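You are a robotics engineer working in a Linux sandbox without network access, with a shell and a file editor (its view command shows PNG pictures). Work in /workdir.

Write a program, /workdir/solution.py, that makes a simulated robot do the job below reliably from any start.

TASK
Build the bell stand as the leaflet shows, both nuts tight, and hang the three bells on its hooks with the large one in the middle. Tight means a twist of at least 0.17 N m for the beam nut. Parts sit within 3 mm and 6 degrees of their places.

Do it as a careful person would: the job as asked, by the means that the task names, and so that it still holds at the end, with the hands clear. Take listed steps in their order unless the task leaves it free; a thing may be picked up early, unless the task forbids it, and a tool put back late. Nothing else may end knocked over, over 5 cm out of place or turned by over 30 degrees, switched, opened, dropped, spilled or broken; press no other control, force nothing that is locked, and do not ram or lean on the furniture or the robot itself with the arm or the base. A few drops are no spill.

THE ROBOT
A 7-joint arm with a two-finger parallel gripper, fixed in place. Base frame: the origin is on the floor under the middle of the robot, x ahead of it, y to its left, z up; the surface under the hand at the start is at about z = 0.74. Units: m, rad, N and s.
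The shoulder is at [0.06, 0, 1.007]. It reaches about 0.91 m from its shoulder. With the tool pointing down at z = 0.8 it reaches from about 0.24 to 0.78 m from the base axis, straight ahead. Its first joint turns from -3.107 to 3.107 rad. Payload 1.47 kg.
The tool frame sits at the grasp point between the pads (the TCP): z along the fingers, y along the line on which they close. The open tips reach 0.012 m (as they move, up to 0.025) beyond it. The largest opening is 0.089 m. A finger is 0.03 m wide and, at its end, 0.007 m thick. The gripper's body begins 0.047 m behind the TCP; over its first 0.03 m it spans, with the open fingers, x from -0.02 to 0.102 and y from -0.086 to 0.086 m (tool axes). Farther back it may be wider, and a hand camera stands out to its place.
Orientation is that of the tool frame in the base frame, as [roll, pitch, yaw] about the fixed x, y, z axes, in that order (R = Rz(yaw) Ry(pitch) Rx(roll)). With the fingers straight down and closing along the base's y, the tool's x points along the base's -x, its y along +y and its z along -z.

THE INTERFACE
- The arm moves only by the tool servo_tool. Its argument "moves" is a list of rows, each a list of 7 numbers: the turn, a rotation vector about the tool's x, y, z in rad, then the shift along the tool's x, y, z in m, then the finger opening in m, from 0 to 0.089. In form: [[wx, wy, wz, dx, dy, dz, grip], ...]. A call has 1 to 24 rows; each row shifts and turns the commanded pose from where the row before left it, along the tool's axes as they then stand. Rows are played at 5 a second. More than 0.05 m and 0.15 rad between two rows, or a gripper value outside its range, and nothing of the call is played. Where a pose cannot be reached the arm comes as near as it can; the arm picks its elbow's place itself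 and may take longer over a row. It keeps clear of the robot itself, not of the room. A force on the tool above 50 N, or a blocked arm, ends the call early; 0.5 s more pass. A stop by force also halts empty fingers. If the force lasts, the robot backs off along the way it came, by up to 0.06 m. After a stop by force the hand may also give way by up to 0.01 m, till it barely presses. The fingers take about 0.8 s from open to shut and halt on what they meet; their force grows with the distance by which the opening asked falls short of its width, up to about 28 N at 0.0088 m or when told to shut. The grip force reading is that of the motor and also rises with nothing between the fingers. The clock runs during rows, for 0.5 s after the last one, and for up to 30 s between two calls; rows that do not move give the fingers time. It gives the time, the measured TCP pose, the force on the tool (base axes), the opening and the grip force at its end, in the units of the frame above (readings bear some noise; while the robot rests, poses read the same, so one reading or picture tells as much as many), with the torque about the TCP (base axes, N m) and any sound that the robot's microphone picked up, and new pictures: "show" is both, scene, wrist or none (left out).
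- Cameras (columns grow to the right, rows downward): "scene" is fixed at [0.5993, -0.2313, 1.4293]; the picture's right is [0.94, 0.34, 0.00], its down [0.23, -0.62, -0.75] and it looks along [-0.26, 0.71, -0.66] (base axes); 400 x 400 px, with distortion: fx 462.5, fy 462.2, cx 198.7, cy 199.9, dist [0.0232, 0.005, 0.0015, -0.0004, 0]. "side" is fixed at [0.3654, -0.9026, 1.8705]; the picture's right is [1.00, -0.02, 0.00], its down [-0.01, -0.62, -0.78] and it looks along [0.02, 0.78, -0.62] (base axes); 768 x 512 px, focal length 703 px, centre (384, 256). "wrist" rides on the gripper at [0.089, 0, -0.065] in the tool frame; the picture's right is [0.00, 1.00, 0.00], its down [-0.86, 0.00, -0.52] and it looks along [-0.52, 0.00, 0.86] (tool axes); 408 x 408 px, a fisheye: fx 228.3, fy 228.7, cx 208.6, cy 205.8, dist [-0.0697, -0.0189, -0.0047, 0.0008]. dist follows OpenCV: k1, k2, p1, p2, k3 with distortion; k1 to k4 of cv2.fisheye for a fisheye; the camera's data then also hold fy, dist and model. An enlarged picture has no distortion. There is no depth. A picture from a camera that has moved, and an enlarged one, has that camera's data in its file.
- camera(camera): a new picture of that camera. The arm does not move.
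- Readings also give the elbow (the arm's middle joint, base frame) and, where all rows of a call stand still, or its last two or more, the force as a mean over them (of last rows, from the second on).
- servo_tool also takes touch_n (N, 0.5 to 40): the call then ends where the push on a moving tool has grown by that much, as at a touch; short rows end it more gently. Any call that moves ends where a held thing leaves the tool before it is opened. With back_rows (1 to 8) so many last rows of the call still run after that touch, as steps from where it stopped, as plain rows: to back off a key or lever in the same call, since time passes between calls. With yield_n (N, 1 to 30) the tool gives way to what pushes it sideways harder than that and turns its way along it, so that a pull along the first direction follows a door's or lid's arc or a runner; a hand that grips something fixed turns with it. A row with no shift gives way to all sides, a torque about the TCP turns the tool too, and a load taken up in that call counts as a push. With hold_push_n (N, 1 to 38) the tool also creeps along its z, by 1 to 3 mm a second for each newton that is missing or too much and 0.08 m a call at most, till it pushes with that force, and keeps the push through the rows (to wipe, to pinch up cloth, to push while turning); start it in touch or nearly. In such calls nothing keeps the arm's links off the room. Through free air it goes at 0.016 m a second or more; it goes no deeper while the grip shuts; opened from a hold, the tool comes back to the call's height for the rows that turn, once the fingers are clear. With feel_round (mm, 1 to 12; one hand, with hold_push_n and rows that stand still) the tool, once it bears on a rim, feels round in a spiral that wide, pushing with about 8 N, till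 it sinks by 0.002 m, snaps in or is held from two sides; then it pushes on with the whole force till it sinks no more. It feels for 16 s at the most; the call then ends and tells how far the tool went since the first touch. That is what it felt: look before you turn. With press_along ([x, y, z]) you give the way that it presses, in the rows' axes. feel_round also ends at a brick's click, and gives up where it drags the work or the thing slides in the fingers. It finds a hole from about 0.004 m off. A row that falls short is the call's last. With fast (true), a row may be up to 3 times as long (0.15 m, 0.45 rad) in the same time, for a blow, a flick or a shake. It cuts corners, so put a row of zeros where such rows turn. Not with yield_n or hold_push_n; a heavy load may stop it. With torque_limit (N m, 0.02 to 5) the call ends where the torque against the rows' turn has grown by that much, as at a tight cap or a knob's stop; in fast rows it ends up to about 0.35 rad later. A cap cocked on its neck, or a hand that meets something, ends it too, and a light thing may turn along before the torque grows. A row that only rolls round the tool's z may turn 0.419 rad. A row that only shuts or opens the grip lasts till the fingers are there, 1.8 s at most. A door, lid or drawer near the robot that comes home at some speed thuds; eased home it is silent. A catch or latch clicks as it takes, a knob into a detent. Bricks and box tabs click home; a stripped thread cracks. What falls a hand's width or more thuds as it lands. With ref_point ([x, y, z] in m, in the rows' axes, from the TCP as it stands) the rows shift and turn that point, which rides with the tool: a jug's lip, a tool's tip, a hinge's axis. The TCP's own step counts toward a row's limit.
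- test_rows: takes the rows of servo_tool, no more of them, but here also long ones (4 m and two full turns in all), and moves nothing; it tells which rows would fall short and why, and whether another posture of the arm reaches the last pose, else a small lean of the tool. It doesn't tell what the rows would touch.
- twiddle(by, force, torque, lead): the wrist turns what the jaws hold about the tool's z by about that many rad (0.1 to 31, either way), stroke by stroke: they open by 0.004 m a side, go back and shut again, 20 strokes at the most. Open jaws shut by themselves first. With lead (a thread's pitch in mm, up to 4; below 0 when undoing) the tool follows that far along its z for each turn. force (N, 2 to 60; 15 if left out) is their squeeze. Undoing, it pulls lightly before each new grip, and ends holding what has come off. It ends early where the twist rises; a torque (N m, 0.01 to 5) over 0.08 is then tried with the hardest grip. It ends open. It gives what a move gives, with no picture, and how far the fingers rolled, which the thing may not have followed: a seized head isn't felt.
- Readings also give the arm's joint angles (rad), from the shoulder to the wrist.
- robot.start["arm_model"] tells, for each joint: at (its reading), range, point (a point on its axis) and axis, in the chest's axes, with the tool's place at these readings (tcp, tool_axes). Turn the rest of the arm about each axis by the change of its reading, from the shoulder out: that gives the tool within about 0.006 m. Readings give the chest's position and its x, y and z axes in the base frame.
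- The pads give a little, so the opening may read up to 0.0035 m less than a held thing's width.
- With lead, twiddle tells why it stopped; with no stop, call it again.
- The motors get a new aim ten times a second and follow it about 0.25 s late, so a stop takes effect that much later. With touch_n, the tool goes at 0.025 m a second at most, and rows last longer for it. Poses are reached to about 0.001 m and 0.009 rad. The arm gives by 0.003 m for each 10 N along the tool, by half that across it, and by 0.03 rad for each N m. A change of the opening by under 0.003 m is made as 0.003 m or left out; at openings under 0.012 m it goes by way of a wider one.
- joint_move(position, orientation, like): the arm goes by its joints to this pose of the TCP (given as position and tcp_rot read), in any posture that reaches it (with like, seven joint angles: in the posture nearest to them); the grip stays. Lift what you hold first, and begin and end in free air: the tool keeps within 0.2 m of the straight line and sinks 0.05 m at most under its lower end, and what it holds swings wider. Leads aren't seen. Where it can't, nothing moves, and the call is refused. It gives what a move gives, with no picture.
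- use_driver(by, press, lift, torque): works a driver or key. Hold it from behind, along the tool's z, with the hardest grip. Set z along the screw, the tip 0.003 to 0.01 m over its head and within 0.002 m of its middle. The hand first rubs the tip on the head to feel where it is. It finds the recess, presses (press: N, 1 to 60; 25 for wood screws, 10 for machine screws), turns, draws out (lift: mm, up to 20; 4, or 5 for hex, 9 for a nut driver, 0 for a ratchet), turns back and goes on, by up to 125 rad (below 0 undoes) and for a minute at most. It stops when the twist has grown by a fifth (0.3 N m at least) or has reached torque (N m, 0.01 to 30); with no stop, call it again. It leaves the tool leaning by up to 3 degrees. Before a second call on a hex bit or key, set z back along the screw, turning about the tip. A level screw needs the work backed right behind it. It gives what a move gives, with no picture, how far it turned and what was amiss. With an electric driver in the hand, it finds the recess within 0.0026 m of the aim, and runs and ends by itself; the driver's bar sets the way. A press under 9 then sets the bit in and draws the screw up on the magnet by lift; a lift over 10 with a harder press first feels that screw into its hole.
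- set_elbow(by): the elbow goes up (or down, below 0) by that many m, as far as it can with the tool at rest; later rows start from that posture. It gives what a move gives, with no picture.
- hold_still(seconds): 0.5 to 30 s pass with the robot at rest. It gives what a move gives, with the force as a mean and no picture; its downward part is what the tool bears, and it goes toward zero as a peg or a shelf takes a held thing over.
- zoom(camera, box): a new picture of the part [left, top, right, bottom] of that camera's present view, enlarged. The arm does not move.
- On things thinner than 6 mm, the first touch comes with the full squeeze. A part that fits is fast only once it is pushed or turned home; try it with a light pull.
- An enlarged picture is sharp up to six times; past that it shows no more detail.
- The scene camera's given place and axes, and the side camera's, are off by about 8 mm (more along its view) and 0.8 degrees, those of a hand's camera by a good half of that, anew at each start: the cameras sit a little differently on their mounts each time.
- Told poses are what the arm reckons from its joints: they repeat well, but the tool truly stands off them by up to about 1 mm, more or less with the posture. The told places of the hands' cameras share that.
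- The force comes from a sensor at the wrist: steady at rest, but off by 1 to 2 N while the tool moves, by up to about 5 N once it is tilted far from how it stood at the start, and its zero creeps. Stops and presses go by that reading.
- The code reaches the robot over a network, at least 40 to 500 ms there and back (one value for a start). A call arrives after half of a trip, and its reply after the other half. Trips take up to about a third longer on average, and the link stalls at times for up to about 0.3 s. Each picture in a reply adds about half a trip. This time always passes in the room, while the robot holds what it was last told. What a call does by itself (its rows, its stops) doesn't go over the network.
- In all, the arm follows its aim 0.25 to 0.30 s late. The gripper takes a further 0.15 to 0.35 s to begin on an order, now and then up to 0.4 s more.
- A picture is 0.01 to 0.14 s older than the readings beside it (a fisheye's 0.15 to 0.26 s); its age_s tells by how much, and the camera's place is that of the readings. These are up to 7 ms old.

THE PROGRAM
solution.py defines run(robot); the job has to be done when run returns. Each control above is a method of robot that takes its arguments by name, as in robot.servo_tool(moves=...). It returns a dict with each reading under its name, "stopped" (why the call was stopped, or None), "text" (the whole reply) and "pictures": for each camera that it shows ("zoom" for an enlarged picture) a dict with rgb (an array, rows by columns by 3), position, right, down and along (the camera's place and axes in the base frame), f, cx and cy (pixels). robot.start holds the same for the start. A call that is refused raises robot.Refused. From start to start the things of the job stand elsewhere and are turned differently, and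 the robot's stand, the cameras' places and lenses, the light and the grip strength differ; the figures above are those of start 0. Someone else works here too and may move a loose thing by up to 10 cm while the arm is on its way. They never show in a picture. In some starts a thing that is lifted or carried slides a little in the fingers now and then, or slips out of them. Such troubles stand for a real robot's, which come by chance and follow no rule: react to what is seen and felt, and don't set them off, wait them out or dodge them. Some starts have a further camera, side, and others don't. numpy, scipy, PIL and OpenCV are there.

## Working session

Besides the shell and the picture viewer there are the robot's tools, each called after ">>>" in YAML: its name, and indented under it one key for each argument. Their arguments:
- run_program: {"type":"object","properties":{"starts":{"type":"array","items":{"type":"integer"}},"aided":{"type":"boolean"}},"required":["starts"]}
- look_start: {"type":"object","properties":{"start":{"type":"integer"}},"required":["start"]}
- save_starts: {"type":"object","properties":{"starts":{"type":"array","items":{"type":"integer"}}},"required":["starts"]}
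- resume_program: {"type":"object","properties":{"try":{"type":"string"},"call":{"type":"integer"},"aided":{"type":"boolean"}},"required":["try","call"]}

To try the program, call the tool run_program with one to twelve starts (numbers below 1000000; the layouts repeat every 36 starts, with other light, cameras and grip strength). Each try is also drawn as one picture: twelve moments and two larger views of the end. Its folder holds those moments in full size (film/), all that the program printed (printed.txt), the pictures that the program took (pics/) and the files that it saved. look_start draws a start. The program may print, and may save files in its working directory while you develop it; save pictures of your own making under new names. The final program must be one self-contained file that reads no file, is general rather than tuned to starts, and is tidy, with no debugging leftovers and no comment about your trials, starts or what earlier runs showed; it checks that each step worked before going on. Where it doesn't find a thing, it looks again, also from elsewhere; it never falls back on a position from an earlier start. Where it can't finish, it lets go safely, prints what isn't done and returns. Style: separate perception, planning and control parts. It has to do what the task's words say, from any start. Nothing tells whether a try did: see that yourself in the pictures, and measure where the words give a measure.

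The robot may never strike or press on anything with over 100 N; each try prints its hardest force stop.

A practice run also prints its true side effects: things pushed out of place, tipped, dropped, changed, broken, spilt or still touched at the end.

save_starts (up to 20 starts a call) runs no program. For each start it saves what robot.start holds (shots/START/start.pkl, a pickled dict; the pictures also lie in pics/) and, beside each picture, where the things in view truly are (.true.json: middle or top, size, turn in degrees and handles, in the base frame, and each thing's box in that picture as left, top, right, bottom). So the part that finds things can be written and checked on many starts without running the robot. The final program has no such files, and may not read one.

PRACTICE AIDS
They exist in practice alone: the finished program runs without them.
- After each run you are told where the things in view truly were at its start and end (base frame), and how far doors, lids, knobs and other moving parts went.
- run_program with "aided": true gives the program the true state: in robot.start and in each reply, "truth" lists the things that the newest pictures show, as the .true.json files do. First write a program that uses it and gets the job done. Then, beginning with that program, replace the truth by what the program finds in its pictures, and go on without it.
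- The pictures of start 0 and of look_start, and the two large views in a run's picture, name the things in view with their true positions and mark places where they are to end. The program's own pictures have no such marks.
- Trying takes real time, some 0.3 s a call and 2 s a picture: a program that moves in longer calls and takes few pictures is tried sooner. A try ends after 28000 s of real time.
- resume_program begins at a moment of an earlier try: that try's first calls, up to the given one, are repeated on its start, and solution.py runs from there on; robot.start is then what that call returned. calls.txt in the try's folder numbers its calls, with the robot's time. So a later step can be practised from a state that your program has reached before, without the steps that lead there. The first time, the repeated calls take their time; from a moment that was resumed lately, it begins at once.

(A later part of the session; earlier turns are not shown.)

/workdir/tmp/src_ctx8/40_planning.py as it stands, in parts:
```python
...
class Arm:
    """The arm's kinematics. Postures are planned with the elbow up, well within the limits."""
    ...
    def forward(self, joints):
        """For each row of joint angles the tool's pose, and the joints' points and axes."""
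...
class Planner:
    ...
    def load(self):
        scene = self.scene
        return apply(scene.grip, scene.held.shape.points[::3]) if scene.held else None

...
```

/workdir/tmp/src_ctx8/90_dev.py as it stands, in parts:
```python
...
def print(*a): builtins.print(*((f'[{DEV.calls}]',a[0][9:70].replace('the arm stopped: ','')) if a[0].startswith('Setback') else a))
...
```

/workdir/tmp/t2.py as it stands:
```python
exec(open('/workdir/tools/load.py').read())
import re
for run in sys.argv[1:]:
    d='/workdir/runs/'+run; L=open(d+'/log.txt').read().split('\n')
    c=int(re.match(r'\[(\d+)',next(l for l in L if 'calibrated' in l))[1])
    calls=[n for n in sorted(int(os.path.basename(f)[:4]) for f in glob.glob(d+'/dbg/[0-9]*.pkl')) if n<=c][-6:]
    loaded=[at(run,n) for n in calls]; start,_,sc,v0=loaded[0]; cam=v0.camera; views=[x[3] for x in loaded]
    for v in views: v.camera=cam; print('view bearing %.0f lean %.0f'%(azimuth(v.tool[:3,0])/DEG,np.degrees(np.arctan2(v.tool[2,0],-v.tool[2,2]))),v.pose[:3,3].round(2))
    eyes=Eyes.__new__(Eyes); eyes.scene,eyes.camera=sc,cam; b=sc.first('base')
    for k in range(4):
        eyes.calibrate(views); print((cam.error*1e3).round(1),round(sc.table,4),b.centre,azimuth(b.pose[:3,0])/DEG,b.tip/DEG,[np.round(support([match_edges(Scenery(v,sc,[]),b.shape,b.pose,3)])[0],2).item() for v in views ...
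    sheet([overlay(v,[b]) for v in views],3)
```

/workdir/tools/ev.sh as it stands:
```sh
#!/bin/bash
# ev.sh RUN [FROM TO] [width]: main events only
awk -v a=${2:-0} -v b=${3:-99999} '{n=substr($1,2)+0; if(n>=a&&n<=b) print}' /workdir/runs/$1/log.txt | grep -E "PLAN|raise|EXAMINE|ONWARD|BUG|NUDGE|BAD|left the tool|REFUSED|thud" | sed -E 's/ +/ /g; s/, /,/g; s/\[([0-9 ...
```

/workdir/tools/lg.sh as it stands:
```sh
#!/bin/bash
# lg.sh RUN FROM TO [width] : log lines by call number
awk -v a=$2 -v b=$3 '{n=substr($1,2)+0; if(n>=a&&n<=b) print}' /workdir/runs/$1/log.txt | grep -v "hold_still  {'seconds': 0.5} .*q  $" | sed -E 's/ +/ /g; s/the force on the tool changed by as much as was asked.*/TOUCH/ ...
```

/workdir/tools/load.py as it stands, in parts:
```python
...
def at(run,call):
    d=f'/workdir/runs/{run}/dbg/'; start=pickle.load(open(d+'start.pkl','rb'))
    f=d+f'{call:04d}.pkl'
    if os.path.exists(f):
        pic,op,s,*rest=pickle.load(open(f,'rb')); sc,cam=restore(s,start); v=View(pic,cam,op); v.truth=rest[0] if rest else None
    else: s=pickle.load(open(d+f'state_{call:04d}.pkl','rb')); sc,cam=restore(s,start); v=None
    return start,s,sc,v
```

>>> run_program:
  starts: [36,37,38,39,40,41,42,43,44,45,46,47]
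  aided: true

```text
start 36: the program ran to its end; ended at 1012 s after 371 calls; force stops 0; side effects: none; picture: runs/026_start36/film.png
truly, at the start (base frame, m): bell stand base middle [0.398, 0.352, 0.813], turned -105.0 degrees; hook beam middle [0.194, 0.705, 0.762], turned 8.0 degrees; brass pillar middle [0.264, 0.543, 0.792], turned 26.0 degrees; brass pillar middle [0.346, 0.488, 0.792], turned 158.0 degrees; small bell middle [0.522, 0.185, 0.77], turned 5.0 degrees; large bell middle [0.611, 0.21, 0.775], turned 66.0 degrees; small bell middle [0.633, 0.291, 0.77], turned -118.0 degrees; beam nut middle [0.268, 0.428, 0.752], turned 4.0 degrees; beam nut middle [0.111, 0.555, 0.752], turned -142.0 degrees
truly, at the end (base frame, m): bell stand base middle [0.398, 0.352, 0.813], turned -105.0 degrees; hook beam middle [0.413, 0.349, 0.89], turned 74.0 degrees; brass pillar middle [0.423, 0.443, 0.816], turned 86.0 degrees; brass pillar middle [0.373, 0.26, 0.816], turned 7.0 degrees; small bell middle [0.407, 0.293, 0.847], turned 75.0 degrees; large bell middle [0.423, 0.346, 0.842], turned 75.0 degrees; small bell middle [0.437, 0.399, 0.847], turned -105.0 degrees; beam nut middle [0.423, 0.443, 0.894], turned 177.0 degrees; beam nut middle [0.373, 0.26, 0.894], turned -124.0 degrees; bell stand leaflet middle [0.528, 0.567, 0.873], turned -46.0 degrees
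The stand is built and the bells hang.

start 37: the program ran to its end; ended at 1693 s after 771 calls; force stops 0; side effects: none; picture: runs/026_start37/film.png
truly, at the start (base frame, m): bell stand base middle [0.445, 0.173, 0.813], turned 86.0 degrees; hook beam middle [0.619, 0.503, 0.762], turned 163.0 degrees; brass pillar middle [0.692, 0.377, 0.792], turned -6.0 degrees; brass pillar middle [0.42, 0.557, 0.792], turned 134.0 degrees; small bell middle [0.374, -0.013, 0.77], turned -167.0 degrees; large bell middle [0.59, -0.251, 0.775], turned -84.0 degrees; small bell middle [0.458, -0.081, 0.77], turned 26.0 degrees; beam nut middle [0.36, 0.174, 0.752], turned 141.0 degrees; beam nut middle [0.373, 0.459, 0.752], turned -168.0 degrees; bell stand leaflet middle [0.649, 0.108, 0.873], turned -91.0 degrees
truly, at the end (base frame, m): bell stand base middle [0.445, 0.173, 0.813], turned 86.0 degrees; hook beam middle [0.427, 0.173, 0.89], turned -94.0 degrees; brass pillar middle [0.438, 0.078, 0.816], turned -16.0 degrees; brass pillar middle [0.451, 0.267, 0.816], turned 130.0 degrees; small bell middle [0.413, 0.119, 0.847], turned -94.0 degrees; large bell middle [0.418, 0.174, 0.842], turned -94.0 degrees; small bell middle [0.42, 0.229, 0.847], turned 86.0 degrees; beam nut middle [0.438, 0.078, 0.894], turned 91.0 degrees; beam nut middle [0.451, 0.268, 0.894], turned 87.0 degrees; bell stand leaflet middle [0.649, 0.108, 0.873], turned -91.0 degrees
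[189] ex nut 0.68 [-7, 87, 13] 89
[197] the fingers missed the nut.
[237] ex nut 0.56 [278, 92, 12] 90
[307] ex nut 0.7 [260, -48, 17] 179
The stand is built and the bells hang.

start 38: the program ran to its end; ended at 916 s after 390 calls; force stops 0; side effects: none; picture: runs/026_start38/film.png
truly, at the start (base frame, m): bell stand base middle [0.318, 0.467, 0.813], turned -28.0 degrees; hook beam middle [0.132, 0.769, 0.762], turned 63.0 degrees; brass pillar middle [0.082, 0.521, 0.792], turned -12.0 degrees; brass pillar middle [0.004, 0.588, 0.792], turned 53.0 degrees; small bell middle [0.218, 0.386, 0.77], turned 135.0 degrees; large bell middle [0.482, 0.308, 0.775], turned 67.0 degrees; small bell middle [0.3, 0.33, 0.77], turned 32.0 degrees; beam nut middle [0.141, 0.447, 0.752], turned -167.0 degrees; beam nut middle [0.134, 0.634, 0.752], turned -42.0 degrees
truly, at the end (base frame, m): bell stand base middle [0.318, 0.467, 0.813], turned -27.0 degrees; hook beam middle [0.31, 0.452, 0.89], turned -28.0 degrees; brass pillar middle [0.234, 0.511, 0.816], turned -129.0 degrees; brass pillar middle [0.403, 0.423, 0.816], turned -139.0 degrees; small bell middle [0.256, 0.468, 0.847], turned 152.0 degrees; large bell middle [0.305, 0.443, 0.842], turned 152.0 degrees; small bell middle [0.354, 0.417, 0.847], turned -27.0 degrees; beam nut middle [0.234, 0.511, 0.894], turned 29.0 degrees; beam nut middle [0.403, 0.423, 0.894], turned -70.0 degrees; bell stand leaflet middle [0.505, 0.547, 0.873], turned -44.0 degrees
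[243] stopped in row 2: the arm was blocked (arm n
The stand is built and the bells hang.

start 39: the program ran to its end; ended at 1078 s after 422 calls; force stops 0; side effects: none; picture: runs/026_start39/film.png
truly, at the start (base frame, m): bell stand base middle [0.239, 0.325, 0.813], turned 164.0 degrees; hook beam middle [0.217, 0.635, 0.762], turned -140.0 degrees; brass pillar middle [0.281, 0.459, 0.792], turned 28.0 degrees; brass pillar middle [0.092, 0.497, 0.792], turned -43.0 degrees; small bell middle [0.389, 0.157, 0.77], turned 142.0 degrees; large bell middle [0.406, 0.366, 0.775], turned -82.0 degrees; small bell middle [0.622, 0.145, 0.77], turned -93.0 degrees; beam nut middle [-0.004, 0.548, 0.752], turned -10.0 degrees; beam nut middle [0.047, 0.644, 0.752], turned -177.0 degrees
truly, at the end (base frame, m): bell stand base middle [0.239, 0.325, 0.813], turned 164.0 degrees; hook beam middle [0.244, 0.341, 0.89], turned 164.0 degrees; brass pillar middle [0.147, 0.351, 0.816], turned -123.0 degrees; brass pillar middle [0.33, 0.298, 0.816], turned 31.0 degrees; small bell middle [0.3, 0.335, 0.847], turned 164.0 degrees; large bell middle [0.247, 0.351, 0.842], turned -15.0 degrees; small bell middle [0.194, 0.366, 0.847], turned -16.0 degrees; beam nut middle [0.33, 0.299, 0.894], turned -59.0 degrees; beam nut middle [0.148, 0.351, 0.894], turned 104.0 degrees; bell stand leaflet middle [0.483, 0.498, 0.873], turned -45.0 degrees
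truly, parts that move: light switch rocker turns from -7 (shut) to 7 (open) degrees: 7 at the start, 7 to 7 on the way, 7 at the end
[148] ex beam 0.99 [161, -327, 22] 0
The stand is built and the bells hang.

start 40: the program ran to its end; ended at 1111 s after 456 calls; force stops 0; side effects: none; picture: runs/026_start40/film.png
truly, at the start (base frame, m): bell stand base middle [0.507, 0.203, 0.813], turned -86.0 degrees; hook beam middle [0.486, 0.569, 0.762], turned 84.0 degrees; brass pillar middle [0.364, 0.405, 0.792], turned 93.0 degrees; brass pillar middle [0.588, 0.512, 0.792], turned 91.0 degrees; small bell middle [0.387, 0.307, 0.77], turned -58.0 degrees; large bell middle [0.507, -0.046, 0.775], turned -18.0 degrees; small bell middle [0.389, 0.151, 0.77], turned -158.0 degrees; beam nut middle [0.386, 0.665, 0.752], turned -131.0 degrees; beam nut middle [0.497, 0.391, 0.752], turned -30.0 degrees; bell stand leaflet middle [0.695, 0.185, 0.873], turned -89.0 degrees
truly, at the end (base frame, m): bell stand base middle [0.506, 0.203, 0.813], turned -86.0 degrees; hook beam middle [0.49, 0.201, 0.89], turned -87.0 degrees; brass pillar middle [0.512, 0.108, 0.816], turned -22.0 degrees; brass pillar middle [0.5, 0.298, 0.816], turned 159.0 degrees; small bell middle [0.477, 0.256, 0.847], turned -87.0 degrees; large bell middle [0.48, 0.201, 0.842], turned 93.0 degrees; small bell middle [0.483, 0.146, 0.847], turned -86.0 degrees; beam nut middle [0.513, 0.108, 0.894], turned -162.0 degrees; beam nut middle [0.5, 0.297, 0.894], turned 94.0 degrees; bell stand leaflet middle [0.695, 0.185, 0.873], turned -89.0 degrees
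[63] stopped in row 8: the held thing left the to
[95] ex pillar 0.92 [171, 87, 52] 0
[189] stopped in row 6: the held thing left the to
[220] ex nut 0.98 [422, 64, 12] 91
The stand is built and the bells hang.

start 41: the program ran to its end; ended at 1135 s after 433 calls; force stops 0; side effects: none; picture: runs/026_start41/film.png
truly, at the start (base frame, m): bell stand base middle [0.345, 0.527, 0.813], turned -40.0 degrees; hook beam middle [0.115, 0.759, 0.762], turned 87.0 degrees; brass pillar middle [0.178, 0.605, 0.792], turned 170.0 degrees; brass pillar middle [0.213, 0.659, 0.792], turned 132.0 degrees; small bell middle [0.423, 0.241, 0.77], turned 32.0 degrees; large bell middle [0.508, 0.351, 0.775], turned -56.0 degrees; small bell middle [0.326, 0.357, 0.77], turned 140.0 degrees; beam nut middle [0.287, 0.417, 0.752], turned 114.0 degrees; beam nut middle [0.026, 0.652, 0.752], turned -112.0 degrees
truly, at the end (base frame, m): bell stand base middle [0.345, 0.528, 0.813], turned -40.0 degrees; hook beam middle [0.334, 0.517, 0.89], turned -40.0 degrees; brass pillar middle [0.417, 0.466, 0.816], turned 39.0 degrees; brass pillar middle [0.273, 0.589, 0.816], turned -175.0 degrees; small bell middle [0.37, 0.473, 0.847], turned 139.0 degrees; large bell middle [0.327, 0.508, 0.842], turned -40.0 degrees; small bell middle [0.285, 0.543, 0.847], turned 139.0 degrees; beam nut middle [0.273, 0.589, 0.894], turned 107.0 degrees; beam nut middle [0.417, 0.466, 0.894], turned -164.0 degrees; bell stand leaflet middle [0.554, 0.568, 0.873], turned -45.0 degrees
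[363] stopped in row 3: the held thing left the to
[397] ex small bell 0.96 [-97, 143, 30] 0
The stand is built and the bells hang.

start 42: the program ran to its end; ended at 924 s after 369 calls; force stops 0; side effects: none; picture: runs/026_start42/film.png
truly, at the start (base frame, m): bell stand base middle [0.33, 0.466, 0.813], turned -38.0 degrees; hook beam middle [0.034, 0.668, 0.762], turned -11.0 degrees; brass pillar middle [0.238, 0.604, 0.792], turned 78.0 degrees; brass pillar middle [0.179, 0.449, 0.792], turned 149.0 degrees; small bell middle [0.253, 0.359, 0.77], turned 130.0 degrees; large bell middle [0.476, 0.303, 0.775], turned 88.0 degrees; small bell middle [0.427, 0.226, 0.77], turned 127.0 degrees; beam nut middle [0.079, 0.499, 0.752], turned -89.0 degrees; beam nut middle [0.189, 0.707, 0.752], turned -91.0 degrees; bell stand leaflet middle [0.495, 0.548, 0.873], turned -45.0 degrees
truly, at the end (base frame, m): bell stand base middle [0.33, 0.466, 0.813], turned -38.0 degrees; hook beam middle [0.32, 0.454, 0.89], turned -38.0 degrees; brass pillar middle [0.255, 0.525, 0.816], turned -50.0 degrees; brass pillar middle [0.404, 0.407, 0.816], turned -9.0 degrees; small bell middle [0.357, 0.411, 0.847], turned 142.0 degrees; large bell middle [0.313, 0.445, 0.842], turned 142.0 degrees; small bell middle [0.27, 0.479, 0.847], turned 141.0 degrees; beam nut middle [0.405, 0.407, 0.894], turned -38.0 degrees; beam nut middle [0.255, 0.525, 0.894], turned -70.0 degrees; bell stand leaflet middle [0.495, 0.548, 0.873], turned -45.0 degrees
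The stand is built and the bells hang.

start 43: the program ran to its end; ended at 1215 s after 509 calls; force stops 0; side effects: none; picture: runs/026_start43/film.png
truly, at the start (base frame, m): bell stand base middle [0.479, 0.321, 0.813], turned 84.0 degrees; hook beam middle [0.659, 0.458, 0.762], turned -110.0 degrees; brass pillar middle [0.346, 0.461, 0.792], turned -157.0 degrees; brass pillar middle [0.345, 0.272, 0.792], turned -76.0 degrees; small bell middle [0.484, -0.057, 0.77], turned -126.0 degrees; large bell middle [0.403, -0.116, 0.775], turned 35.0 degrees; small bell middle [0.448, 0.026, 0.77], turned -126.0 degrees; beam nut middle [0.345, 0.393, 0.752], turned 11.0 degrees; beam nut middle [0.44, 0.541, 0.752], turned -155.0 degrees
truly, at the end (base frame, m): bell stand base middle [0.479, 0.321, 0.813], turned 84.0 degrees; hook beam middle [0.463, 0.322, 0.89], turned -96.0 degrees; brass pillar middle [0.489, 0.415, 0.816], turned 33.0 degrees; brass pillar middle [0.469, 0.227, 0.816], turned 173.0 degrees; small bell middle [0.459, 0.378, 0.847], turned 84.0 degrees; large bell middle [0.453, 0.323, 0.842], turned -96.0 degrees; small bell middle [0.449, 0.268, 0.847], turned -96.0 degrees; beam nut middle [0.489, 0.415, 0.894], turned -179.0 degrees; beam nut middle [0.469, 0.226, 0.894], turned 60.0 degrees
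[169] the fingers missed the nut.
[251] stopped in row 24: the held thing left the t
[282] ex nut 0.98 [70, 93, 10] 123
[441] stopped in row 11: the held thing left the t
[472] ex large bell 0.94 [-10, 88, 35] 0
The stand is built and the bells hang.

start 44: the program ran to its end; ended at 1193 s after 531 calls; force stops 0; side effects: none; picture: runs/026_start44/film.png
truly, at the start (base frame, m): bell stand base middle [0.482, 0.473, 0.813], turned -38.0 degrees; hook beam middle [0.128, 0.64, 0.762], turned -42.0 degrees; brass pillar middle [0.363, 0.663, 0.792], turned -154.0 degrees; brass pillar middle [0.151, 0.795, 0.792], turned -44.0 degrees; small bell middle [0.49, 0.32, 0.77], turned -54.0 degrees; large bell middle [0.544, 0.258, 0.775], turned 66.0 degrees; small bell middle [0.497, 0.184, 0.77], turned -106.0 degrees; beam nut middle [0.411, 0.417, 0.752], turned -165.0 degrees; beam nut middle [0.243, 0.536, 0.752], turned -158.0 degrees
truly, at the end (base frame, m): bell stand base middle [0.482, 0.472, 0.813], turned -38.0 degrees; hook beam middle [0.472, 0.459, 0.89], turned -39.0 degrees; brass pillar middle [0.407, 0.531, 0.816], turned -162.0 degrees; brass pillar middle [0.557, 0.413, 0.816], turned -7.0 degrees; small bell middle [0.422, 0.484, 0.847], turned -39.0 degrees; large bell middle [0.465, 0.45, 0.842], turned 142.0 degrees; small bell middle [0.508, 0.416, 0.847], turned -38.0 degrees; beam nut middle [0.556, 0.414, 0.894], turned 69.0 degrees; beam nut middle [0.407, 0.531, 0.894], turned -42.0 degrees; bell stand leaflet middle [0.632, 0.568, 0.873], turned -44.0 degrees
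[96] stopped in row 23: the held thing left the t
[127] ex pillar 0.94 [183, 43, 52] 0
[319] stopped in row 9: the held thing left the to
[349] ex nut 0.97 [0, 86, 12] 90
The stand is built and the bells hang.

start 45: the program ran to its end; ended at 1104 s after 455 calls; force stops 0; side effects: none; picture: runs/026_start45/film.png
truly, at the start (base frame, m): bell stand base middle [0.434, 0.06, 0.813], turned 39.0 degrees; hook beam middle [0.628, 0.447, 0.762], turned 143.0 degrees; brass pillar middle [0.38, 0.425, 0.792], turned 66.0 degrees; brass pillar middle [0.507, 0.304, 0.792], turned -38.0 degrees; small bell middle [0.493, -0.176, 0.77], turned -38.0 degrees; large bell middle [0.512, -0.102, 0.775], turned -5.0 degrees; small bell middle [0.369, -0.22, 0.77], turned 32.0 degrees; beam nut middle [0.387, 0.336, 0.752], turned 28.0 degrees; beam nut middle [0.493, 0.238, 0.752], turned -21.0 degrees
truly, at the end (base frame, m): bell stand base middle [0.434, 0.06, 0.813], turned 39.0 degrees; hook beam middle [0.444, 0.047, 0.89], turned 38.0 degrees; brass pillar middle [0.359, 0.001, 0.816], turned -105.0 degrees; brass pillar middle [0.508, 0.12, 0.816], turned -14.0 degrees; small bell middle [0.408, 0.005, 0.847], turned -142.0 degrees; large bell middle [0.45, 0.039, 0.842], turned 38.0 degrees; small bell middle [0.494, 0.073, 0.847], turned 38.0 degrees; beam nut middle [0.508, 0.119, 0.894], turned -68.0 degrees; beam nut middle [0.359, 0.001, 0.894], turned 152.0 degrees; bell stand leaflet middle [0.683, 0.034, 0.873], turned -89.0 degrees
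truly, parts that move: light switch rocker turns from -7 (shut) to 7 (open) degrees: 7 at the start, 7 to 7 on the way, 7 at the end
[250] stopped in row 7: the held thing left the to
[280] ex nut 0.91 [47, 109, 17] 0
[337] stopped in row 15: the held thing left the t
[367] ex large bell 0.96 [-13, -88, 35] 0
The stand is built and the bells hang.

start 46: the program ran to its end; ended at 994 s after 409 calls; force stops 0; side effects: none; picture: runs/026_start46/film.png
truly, at the start (base frame, m): bell stand base middle [0.399, 0.16, 0.813], turned -6.0 degrees; hook beam middle [0.633, 0.382, 0.762], turned 116.0 degrees; brass pillar middle [0.49, 0.331, 0.792], turned -170.0 degrees; brass pillar middle [0.404, 0.359, 0.792], turned -40.0 degrees; small bell middle [0.421, 0.011, 0.77], turned -132.0 degrees; large bell middle [0.349, -0.29, 0.775], turned -162.0 degrees; small bell middle [0.5, 0.003, 0.77], turned 35.0 degrees; beam nut middle [0.289, -0.097, 0.752], turned -158.0 degrees; beam nut middle [0.497, 0.392, 0.752], turned 91.0 degrees; bell stand leaflet middle [0.646, 0.001, 0.873], turned -89.0 degrees
truly, at the end (base frame, m): bell stand base middle [0.398, 0.16, 0.813], turned -6.0 degrees; hook beam middle [0.4, 0.176, 0.89], turned 174.0 degrees; brass pillar middle [0.493, 0.15, 0.816], turned -176.0 degrees; brass pillar middle [0.303, 0.17, 0.816], turned 133.0 degrees; small bell middle [0.346, 0.191, 0.847], turned -6.0 degrees; large bell middle [0.401, 0.187, 0.842], turned -6.0 degrees; small bell middle [0.456, 0.18, 0.847], turned -6.0 degrees; beam nut middle [0.304, 0.17, 0.894], turned 5.0 degrees; beam nut middle [0.493, 0.15, 0.894], turned -70.0 degrees
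The stand is built and the bells hang.

start 47: the program ran to its end; ended at 1048 s after 428 calls; force stops 0; side effects: none; picture: runs/026_start47/film.png
truly, at the start (base frame, m): bell stand base middle [0.367, 0.467, 0.813], turned -133.0 degrees; hook beam middle [0.209, 0.79, 0.762], turned -34.0 degrees; brass pillar middle [0.138, 0.694, 0.792], turned -172.0 degrees; brass pillar middle [0.334, 0.598, 0.792], turned 140.0 degrees; small bell middle [0.505, 0.24, 0.77], turned -151.0 degrees; large bell middle [0.575, 0.322, 0.775], turned 95.0 degrees; small bell middle [0.419, 0.348, 0.77], turned 33.0 degrees; beam nut middle [0.257, 0.626, 0.752], turned 4.0 degrees; beam nut middle [0.326, 0.794, 0.752], turned -26.0 degrees; bell stand leaflet middle [0.57, 0.628, 0.873], turned -45.0 degrees
truly, at the end (base frame, m): bell stand base middle [0.366, 0.467, 0.813], turned -133.0 degrees; hook beam middle [0.354, 0.478, 0.89], turned -133.0 degrees; brass pillar middle [0.431, 0.536, 0.816], turned 161.0 degrees; brass pillar middle [0.302, 0.397, 0.816], turned 172.0 degrees; small bell middle [0.383, 0.525, 0.847], turned -133.0 degrees; large bell middle [0.346, 0.485, 0.842], turned 47.0 degrees; small bell middle [0.309, 0.444, 0.847], turned 47.0 degrees; beam nut middle [0.302, 0.397, 0.894], turned 136.0 degrees; beam nut middle [0.431, 0.537, 0.894], turned 152.0 degrees
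[331] the fingers missed the large bell.
The stand is built and the bells hang.
```

```bash
cd /workdir; bash tools/lg.sh 026_start38 236 250 330 | grep -v "^.*fit\|scan"; echo; bash tools/ev.sh 026_start37 0 800 170 | head -70
```

```text
[236 527s] servo_tool 2 [0.1655,0.6267,0.8088] F [0.5,0.7,-0.1] T [-0.11,0.07,0.06] w 0.0387 0.0 q 
[237 530s] servo_tool 10 {'touch_n': 4.0} [0.1432,0.6317,0.7702] F [0.4,0.5,-0.2] T [-0.07,0.08,0.05] w 0.0387 0.0 q 
[238 532s] servo_tool 3 [0.1434,0.6317,0.7703] F [0.39,0.62,-0.13] T [-0.07,0.07,0.04] w 0.025 28.0 q 
[238 532s] STEP held ['first nut']
[239 534s] servo_tool 5 {'touch_n': 12.0} [0.1438,0.6316,0.7895] F [0.4,0.5,-1.1] T [-0.08,0.08,0.05] w 0.025 28.0 q 
[241 535s] ONWARD [0.233 0.609 0.739] cost 4.3 0.2s
[241 535s] LOW [1,1,1,1,1,1,1,1,1,1,1,1,1,1,1,1,1,1,1,1,1,1,1,1,2] 0.3s
[242 541s] servo_tool 24 [0.1351,0.5964,0.7828] F [-0.8,-1.3,0.3] T [0.16,-0.01,0.17] w 0.025 28.0 q 
[243 542s] servo_tool 9 [0.1354,0.5963,0.7823] F [-0.7,-1.8,-0.1] T [0.18,-0.03,0.22] w 0.025 27.5 q stops so far: 1 | stopped in row 2: the arm was blocked (arm near the robot's body); the commanded pose is now the measured one
[243 542s] raise the arm stopped: stopped in row 2: the arm was blocked (arm near the robot's body); the commanded pose is now the measured one
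[244 543s] hold_still {'seconds': 0.5} [0.1359,0.5965,0.7829] F [-0.72,-1.44,0.2] T [0.16,-0.03,0.18] w 0.025 27.8 q stops so far: 1
[244 543s] STEP held ['first nut']
[245 543s] ONWARD [0.153 0.591 0.739] cost 3.7 0.1s
[245 543s] LOW [1,1,2] 0.2s
[246 545s] servo_tool 3 [0.1334,0.596,0.7875] F [-0.3,-1.4,0.6] T [0.16,0.05,0.18] w 0.025 28.1 q stops so far: 1
[247 546s] hold_still {'seconds': 0.5} [0.1337,0.5959,0.7877] F [-0.69,-1.69,0.24] T [0.17,0.0,0.24] w 0.025 27.7 q stops so far: 1
[250 548s] servo_tool 1 [0.1337,0.5959,0.7831] F [-0.8,-1.6,0.4] T [0.16,0.0,0.22] w 0.025 28.0 q stops so far: 1

51 PLAN pillar [0.418 0.566 0.795] 19 lean 0 -> second pillar lean 0 cost 1.5
80 PLAN pillar [0.688 0.373 0.795] 19 lean 45 -> first pillar lean 45 cost 4.9
115 PLAN beam [0.618 0.507 0.765] 4 lean 30 -> beam lean 30 cost 5.7
146 PLAN nut [0.37 0.459 0.755] 25 lean -30 -> [0.52 0.434 0.743] lean 62 cost 4.6
153 PLAN nut [0.355 0.174 0.755] 25 lean -30 -> [0.555 0.399 0.743] lean 62 cost 4.8
157 fit nut BAD [ 0.73 418.1 ] [0.73,0.73,0.73] moved [ 1.8 -2.5 -0.3] [-0.1 -0.1 -0.4] [0.3572,0.1721,0.7547] yaw 139.9 tilt 92.1 ERR [-2.8,-1.9,2.7] true yaw 141.0 tilt
174 EXAMINE nut 0.13 4 0.62 [0.3571,0.1735,0.7553] yaw 140.4 tilt 90.9 ERR [-2.9,-0.5,3.3] true yaw 141.0 tilt 93 rel [-6. 87. 12.]
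189 EXAMINE nut 0.02 4 0.68 [0.3571,0.1724,0.7556] yaw 139.2 tilt 89.5 ERR [-2.9,-1.6,3.6] true yaw 141.0 tilt 93 rel [-7. 87. 13.]
189 PLAN nut [0.357 0.172 0.756] 25 lean -30 -> [0.482 0.472 0.743] lean 59 cost 5.0
194 fit nut BAD [ 0.71 431.4 ] [0.71,0.71,0.7] moved [ 0.2 -0.3 -0.8] [-0.1 -0.1 0.5] [0.3572,0.172,0.7548] yaw 139.7 tilt 89.6 ERR [-2.8,-2.0,2.8] true yaw 141.0 tilt 93
197 raise the fingers missed the nut
199 PLAN nut [0.386 0.457 0.754] 25 lean -15 -> [0.433 0.458 0.745] lean 65 cost 5.3
207 fit nut BAD [ 0.1 319.8] [0.1,0.66,0.66] moved [-1.7 2.2 1.5] [ 0. -0.1 -4.5] [0.3846,0.4575,0.7556] yaw 6.3 tilt 91.7 ERR [11.6,-1.5,3.6] true yaw -168.0 tilt 93
224 EXAMINE nut 0.13 4 0.71 [0.3721,0.4574,0.7552] yaw -168.5 tilt 97.5 ERR [-0.9,-1.6,3.2] true yaw -168.0 tilt 93 rel [278. 92. 12.]
237 EXAMINE nut 0.02 4 0.56 [0.372,0.4574,0.7554] yaw -167.0 tilt 90.5 ERR [-1.0,-1.6,3.4] true yaw -168.0 tilt 93 rel [278. 92. 12.]
247 PLAN nut [0.37 0.459 0.755] 25 lean -30 -> [0.52 0.434 0.743] lean 62 cost 4.3
252 PLAN nut [0.386 0.456 0.754] 25 lean -30 -> [0.511 0.431 0.743] lean 62 cost 4.3
274 fit nut BAD [ 0.09 426.1 ] [0.09,0.47,0.45] moved [-0.5 0.1 -0. ] [ 0. -0. 0.] [0.5108,0.4322,0.76] yaw -48.7 tilt 0.0 ERR [-0.2,-0.8,4.0] true yaw 132.0 tilt 180
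291 EXAMINE nut 0.13 4 0.8 [0.5098,0.4309,0.76] yaw 122.5 tilt 172.4 ERR [-1.2,-2.1,4.0] true yaw 132.0 tilt 180 rel [262. -47. 17.]
307 EXAMINE nut 0.02 4 0.7 [0.5101,0.4297,0.76] yaw -178.5 tilt 178.9 ERR [-0.9,-3.3,4.0] true yaw 132.0 tilt 180 rel [260. -48. 17.]
307 PLAN nut [0.336 0.118 0.755] 25 lean -30 -> [0.411 0.393 0.743] lean 62 cost 6.0
332 PLAN nut [0.41 0.393 0.76 ] 25 lean 0 -> first nut lean 0 cost 1.8
374 PLAN nut [0.51 0.43 0.76] 25 lean 0 -> [0.51 0.43 0.777] lean 0 cost 4.7
395 PLAN nut [0.51 0.431 0.76 ] 25 lean 0 -> [0.51 0.431 0.777] lean 0 cost 5.9
415 PLAN nut [0.509 0.431 0.76 ] 25 lean 0 -> [0.509 0.431 0.777] lean 0 cost 4.3
435 PLAN nut [0.508 0.431 0.76 ] 25 lean 0 -> [0.508 0.431 0.777] lean 0 cost 4.4
455 PLAN nut [0.508 0.432 0.76 ] 25 lean 15 -> [0.508 0.432 0.777] lean 15 cost 6.3
475 PLAN nut [0.507 0.432 0.76 ] 25 lean -15 -> [0.492 0.441 0.784] lean 73 cost 5.8
498 fit nut BAD [ 0.02 331. ] [0.02,0.03,0.16] moved [ 0.1 1.4 -0. ] [-0. -0. -3.8] [0.5068,0.4323,0.7826] yaw -33.4 tilt 92.1 ERR [-6.2,4.3,31.6] true yaw -122.0 tilt 12
500 PLAN nut [0.513 0.425 0.752] 26 lean 0 -> [0.497 0.431 0.756] lean 31 cost 2.2
522 PLAN nut [0.513 0.425 0.755] 25 lean -15 -> [0.51 0.426 0.745] lean 65 cost 6.3
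533 ONWARD [0.5 0.417 0.756] cost 7.5
543 PLAN nut [0.514 0.428 0.755] 25 lean -15 -> [0.511 0.43 0.745] lean 65 cost 4.9
547 PLAN nut [0.514 0.429 0.755] 25 lean -15 -> [0.501 0.418 0.756] lean -15 cost 5.8
551 PLAN nut [0.514 0.429 0.755] 25 lean -15 -> [0.501 0.418 0.756] lean -15 cost 5.8
571 PLAN nut [0.515 0.43 0.755] 25 lean 15 -> [0.518 0.414 0.756] lean 15 cost 5.9
592 PLAN nut [0.515 0.432 0.755] 25 lean 0 -> [0.517 0.415 0.756] lean 0 cost 5.2
612 PLAN nut [0.514 0.432 0.755] 25 lean -15 -> [0.51 0.434 0.745] lean 64 cost 6.4
633 PLAN nut [0.509 0.434 0.76 ] 25 lean 0 -> second nut lean 0 cost 1.9
680 PLAN large bell [ 0.585 -0.248 0.777] 26 lean 10 -> large bell lean 10 cost 2.0
708 PLAN small bell [ 0.454 -0.079 0.772] 26 lean 10 -> first small bell lean 10 cost 2.0
735 PLAN small bell [ 0.371 -0.011 0.773] 26 lean 10 -> second small bell lean 10 cost 3.1
```

```bash
cd /workdir; grep -h calibrated runs/026_*/log.txt | cut -c1-220; export OPENBLAS_NUM_THREADS=1; python3 - <<'EOF'
exec(open('/workdir/tools/load.py').read())
for run,c in (('026_start38',247),('025_start14',264)):
    for k in (c,c+1,c+2):
        try:
            st,s,sc,v=at(run,k); arm=Arm(st); print(run,k,s['joints'],arm.forward(s['joints'][None])[1][0].round(2).tolist(),s['position']); break
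        except Exception as e: pass
print(st['arm_model']['range'])
EOF
python3 tmp/t2.py 026_start37
```

```text
[36 61s] calibrated True [-3.1  0.9 -6.8 -5.  -2.  -4.7] 0.7402072976810058 [0.3965, 0.3519, 0.8131] yaw 74.7 tilt 0.0 ERR [-1.5, -0.1, 0.1] true yaw -105.0 tilt 0 [1.0, 0.99, 0.99, 0.99, 0.88, 0.99]
[36 60s] calibrated True [  1.4  -0.3  -2.1 -12.5  -7.3 -11.2] 0.7430427235227716 [0.4429, 0.1724, 0.8159] yaw 85.8 tilt 0.5 ERR [-2.1, -0.6, 2.9] true yaw 86.0 tilt 0 [0.75, 0.94, 0.27, 0.27, 0.12, 0.58]
[35 49s] calibrated True [-3.6  0.1  0.3  0.5 -5.5 -0.2] 0.7393173257503067 [0.3178, 0.4668, 0.8122] yaw 152.4 tilt 0.0 ERR [-0.2, -0.2, -0.8] true yaw -28.0 tilt 0 [0.99, 0.96, 1.0, 0.99, 0.94, 0.97]
[36 59s] calibrated True [ 2.5  3.9 -5.2  4.8 -3.4  1.2] 0.7394756175748751 [0.239, 0.3244, 0.8124] yaw 164.0 tilt 0.1 ERR [0.0, -0.6, -0.6] true yaw 164.0 tilt 0 [0.99, 0.99, 1.0, 0.99, 0.99, 1.0]
[34 48s] calibrated True [-5.   3.3 -5.7 -2.1  7.7 -0.3] 0.7395826758412691 [0.5065, 0.2024, 0.8125] yaw 93.9 tilt 0.1 ERR [-0.5, -0.6, -0.5] true yaw -86.0 tilt 0 [0.99, 0.98, 1.0, 0.97, 0.98, 1.0]
[35 55s] calibrated True [-2.8 -2.9  4.3  7.1 -5.8  0.3] 0.7392691970472354 [0.3453, 0.5287, 0.8122] yaw 139.5 tilt 0.1 ERR [0.3, 1.7, -0.8] true yaw -40.0 tilt 0 [0.99, 0.99, 1.0, 1.0, 0.98, 0.98]
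[36 52s] calibrated True [-1.6 -0.   2.5 -0.4 -0.4 -0.7] 0.7395348839537969 [0.3304, 0.4668, 0.8124] yaw 141.7 tilt 0.1 ERR [0.4, 0.8, -0.6] true yaw -38.0 tilt 0 [0.99, 0.85, 0.99, 1.0, 0.91, 1.0]
[36 52s] calibrated True [  3.1  -0.4   8.8  -2.5   5.8 -12.7] 0.7399217690272132 [0.4796, 0.3205, 0.8128] yaw 84.0 tilt 0.1 ERR [0.6, -0.5, -0.2] true yaw 84.0 tilt 0 [1.0, 0.96, 0.99, 1.0, 0.97, 0.92]
[37 53s] calibrated True [-2.4  0.3 -0.9 -8.8 -2.   9.6] 0.7392140000804783 [0.482, 0.4744, 0.8121] yaw 142.4 tilt 0.0 ERR [0.0, 1.4, -0.9] true yaw -38.0 tilt 0 [1.0, 0.88, 0.99, 1.0, 0.96, 0.98]
[34 48s] calibrated True [-0.6 -0.   7.3  0.7  3.5  4.4] 0.7396366022715671 [0.4333, 0.0606, 0.8125] yaw 38.7 tilt 0.1 ERR [-0.7, 0.6, -0.5] true yaw 39.0 tilt 0 [0.95, 0.96, 0.98, 0.99, 0.98, 0.98]
[37 56s] calibrated True [ 1.1  4.2 -2.9 -7.3  1.5 -4. ] 0.7395455596991616 [0.3991, 0.1594, 0.8124] yaw 174.0 tilt 0.2 ERR [0.1, -0.6, -0.6] true yaw -6.0 tilt 0 [0.96, 0.99, 0.99, 0.98, 0.99, 0.9]
[35 54s] calibrated True [  4.5   6.6   5.2 -15.1   1.3  -5.9] 0.7395845762430535 [0.3663, 0.4665, 0.8125] yaw 47.3 tilt 0.2 ERR [-0.7, -0.5, -0.5] true yaw -133.0 tilt 0 [0.99, 0.98, 0.99, 0.97, 0.98, 0.98]
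026_start38 248 [ 1.885  1.098 -0.171  1.148 -0.803  1.536  2.323] [[0.06, 0.0, 1.01], [0.06, 0.0, 1.01], [-0.02, 0.25, 1.14], [-0.02, 0.27, 1.09], [-0.07, 0.59, 0.94], [-0.07, 0.59, 0.94], [0.0, 0.63, 0.86]] [0.1337, 0.5959, 0.7877]
025_start14 264 [ 1.888  1.028 -0.093  1.215 -0.723  1.698  2.442] [[0.06, 0.0, 1.01], [0.06, 0.0, 1.01], [-0.02, 0.24, 1.16], [-0.02, 0.27, 1.11], [-0.09, 0.57, 0.96], [-0.09, 0.57, 0.96], [-0.02, 0.59, 0.87]] [0.1022, 0.5415, 0.7987]
[[-3.05433, 3.05433], [-2.02458, 2.05949], [-3.05433, 3.05433], [-0.05236, 3.15905], [-3.05433, 3.05433], [-1.65806, 3.10669], [-3.05433, 3.05433]]
view bearing 30 lean 5 [0.53 0.22 1.11]
view bearing -120 lean -12 [0.35 0.02 1.06]
view bearing 150 lean 40 [0.54 0.12 1.1 ]
view bearing -60 lean 40 [0.39 0.27 1.1 ]
view bearing 120 lean -12 [0.35 0.33 1.06]
view bearing 60 lean 40 [0.39 0.08 1.1 ]
[  1.4  -0.3  -2.1 -12.5  -7.3 -11.2] 0.743 [0.4429 0.1724 0.8219] 85.78302070050083 0.46585838463101314 [0.75, 0.94, 0.27, 0.27, 0.12, 0.58]
[  1.4  -0.3  -2.1 -12.5  -7.4 -11.1] 0.743 [0.4429 0.1724 0.8219] 85.7758999345342 0.4820610779366249 [0.75, 0.94, 0.26, 0.27, 0.11, 0.57]
[  1.4  -0.3  -2.1 -12.6  -7.4 -11.2] 0.743 [0.4429 0.1724 0.8219] 85.77848332415174 0.48174737528739314 [0.75, 0.94, 0.26, 0.28, 0.11, 0.57]
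[  1.4  -0.3  -2.1 -12.6  -7.4 -11.2] 0.743 [0.4429 0.1724 0.8219] 85.78094134977673 0.48229309439202456 [0.75, 0.94, 0.27, 0.29, 0.1, 0.56]
```

View /workdir/tmp/a.png

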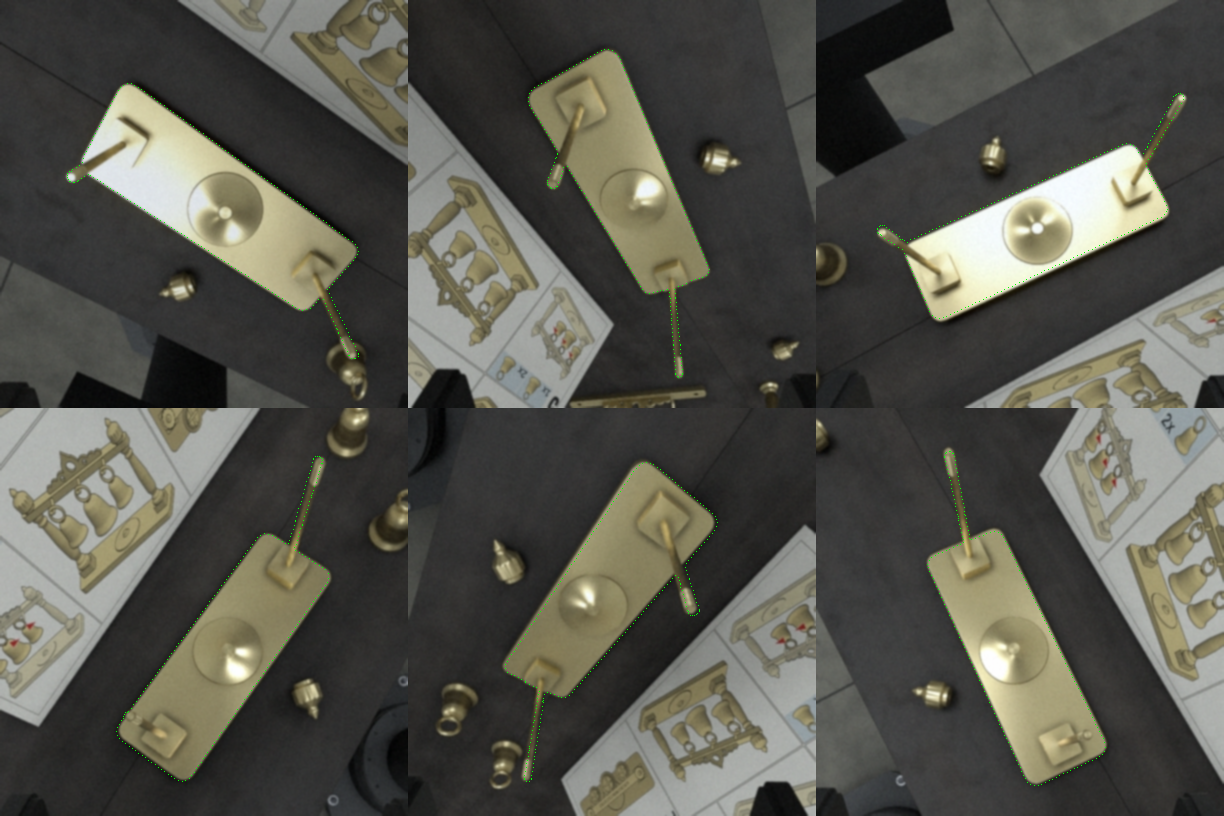

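```bash
cd /workdir; export OPENBLAS_NUM_THREADS=1; python3 tmp/t3.py 026_start37 | cut -c1-250; bash tools/lg.sh 026_start37 12 36 260 | grep -v "scan\|identify"; python3 -c "import scipy; print(scipy.__version__)"
```

```text
026_start37 [  1.4  -0.3  -2.1 -12.5  -7.3 -11.2] 0.743 [0.4429 0.1724 0.8219] 85.78302070050083 0.46585838463101314
{'position': array([ 0.3711, -0.0723,  1.0858]), 'right': array([0.0001, 1.    , 0.0099]), 'down': array([ 0.8544, -0.0053,  0.5196]), 'along': array([ 0.5197,  0.0084, -0.8544]), 'f': 228.3, 'cx': 208.6, 'cy': 205.8, 'fy': 228.7, 'dist': array([-0.0
  view [0.53 0.22 1.11] f 429 c [223. 294.] shift [-0.8  0.6 -1.1] turn [-0.02  0.21 -0.13] [  0.91 204.  ] rms 0.37
  view [0.35 0.02 1.07] f 374 c [222. 292.] shift [0.  0.5 0.5] turn [ 0.11  0.07 -0.09] [  0.98 184.8 ] rms 0.4
  view [0.54 0.12 1.1 ] f 395 c [222. 289.] shift [2.3 0.1 1. ] turn [-0.07 -0.19  0.2 ] [  0.97 189.3 ] rms 0.42
  view [0.39 0.27 1.1 ] f 400 c [218. 303.] shift [-1.1 -1.3 -1.3] turn [-0.19  0.15 -0.29] [  0.99 224.  ] rms 0.36
  view [0.36 0.34 1.07] f 386 c [189. 289.] shift [-1.9 -0.8 -0.9] turn [-0.16  0.19 -0.03] [  0.98 186.9 ] rms 0.38
  view [0.39 0.08 1.1 ] f 392 c [198. 299.] shift [0.7 1.3 1.3] turn [ 0.13 -0.16  0.15] [  0.97 219.  ] rms 0.41
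[13 18s] joint_move [0.5276,-0.0405,1.0816] F [-1.6,-0.1,-1.3] T [-0.01,-0.32,0.01] w 0.0889 0.1 q [-0.08,-0.39,-0.0,2.28,0.0,0.76,0.0] 
[16 24s] joint_move [0.4566,0.1834,1.0325] F [-0.3,0.1,-0.2] T [-0.02,-0.03,0.0] w 0.0889 0.1 q [0.4,-0.21,0.03,2.1,0.01,1.17,-0.1] 
[19 30s] joint_move [0.4036,0.1027,1.0178] F [-0.3,0.0,0.0] T [0.0,-0.03,0.01] w 0.0889 0.1 q [0.17,-0.52,0.02,2.42,0.19,1.11,2.21] 
[22 35s] joint_move [0.4932,0.118,1.0384] F [0.7,0.0,0.8] T [-0.03,0.09,0.03] w 0.0889 0.0 q [0.13,0.07,-0.02,1.75,0.28,1.56,-0.17] 
[23 39s] joint_move [0.5566,0.1105,0.9961] F [1.8,-0.2,1.5] T [-0.05,0.1,0.09] w 0.0889 0.0 q [0.02,0.66,0.02,1.08,0.37,1.99,-2.53] 
[26 44s] joint_move [0.4632,0.21,0.979] F [1.0,-0.2,-0.1] T [0.01,0.12,-0.08] w 0.0889 0.0 q [0.55,0.37,-0.0,1.52,-0.1,1.76,-0.15] 
[27 48s] joint_move [0.3815,0.2865,0.9956] F [-1.3,-0.5,-2.1] T [-0.13,-0.29,0.12] w 0.0889 0.1 q [1.02,0.08,0.03,1.94,-0.6,1.52,2.25] 
[30 52s] joint_move [0.391,0.2637,1.001] F [-0.8,-0.4,-1.4] T [-0.04,-0.15,0.05] w 0.0889 0.0 q [0.9,-0.04,-0.01,2.0,-0.4,1.4,0.48] 
[31 55s] joint_move [0.4036,0.2478,1.0178] F [-0.4,-0.3,-0.7] T [0.01,-0.08,-0.01] w 0.0889 0.0 q [0.75,-0.15,-0.01,2.06,-0.22,1.28,-1.29] 
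[34 59s] joint_move [0.3816,0.0632,0.9961] F [-0.6,-0.3,-0.2] T [0.05,-0.07,-0.01] w 0.0889 0.1 q [-0.21,-0.76,0.02,2.75,0.79,1.05,-1.62] 
[36 60s] calibrated True [ 1.4 -0.3 -2.1 -12.5 -7.3 -11.2] 0.7430427235227716 [0.4429,0.1724,0.8159] yaw 85.8 tilt 0.5 ERR [-2.1,-0.6,2.9] true yaw 86.0 tilt 0 [0.75,0.94,0.27,0.27,0.12,0.58]
1.16.1
```

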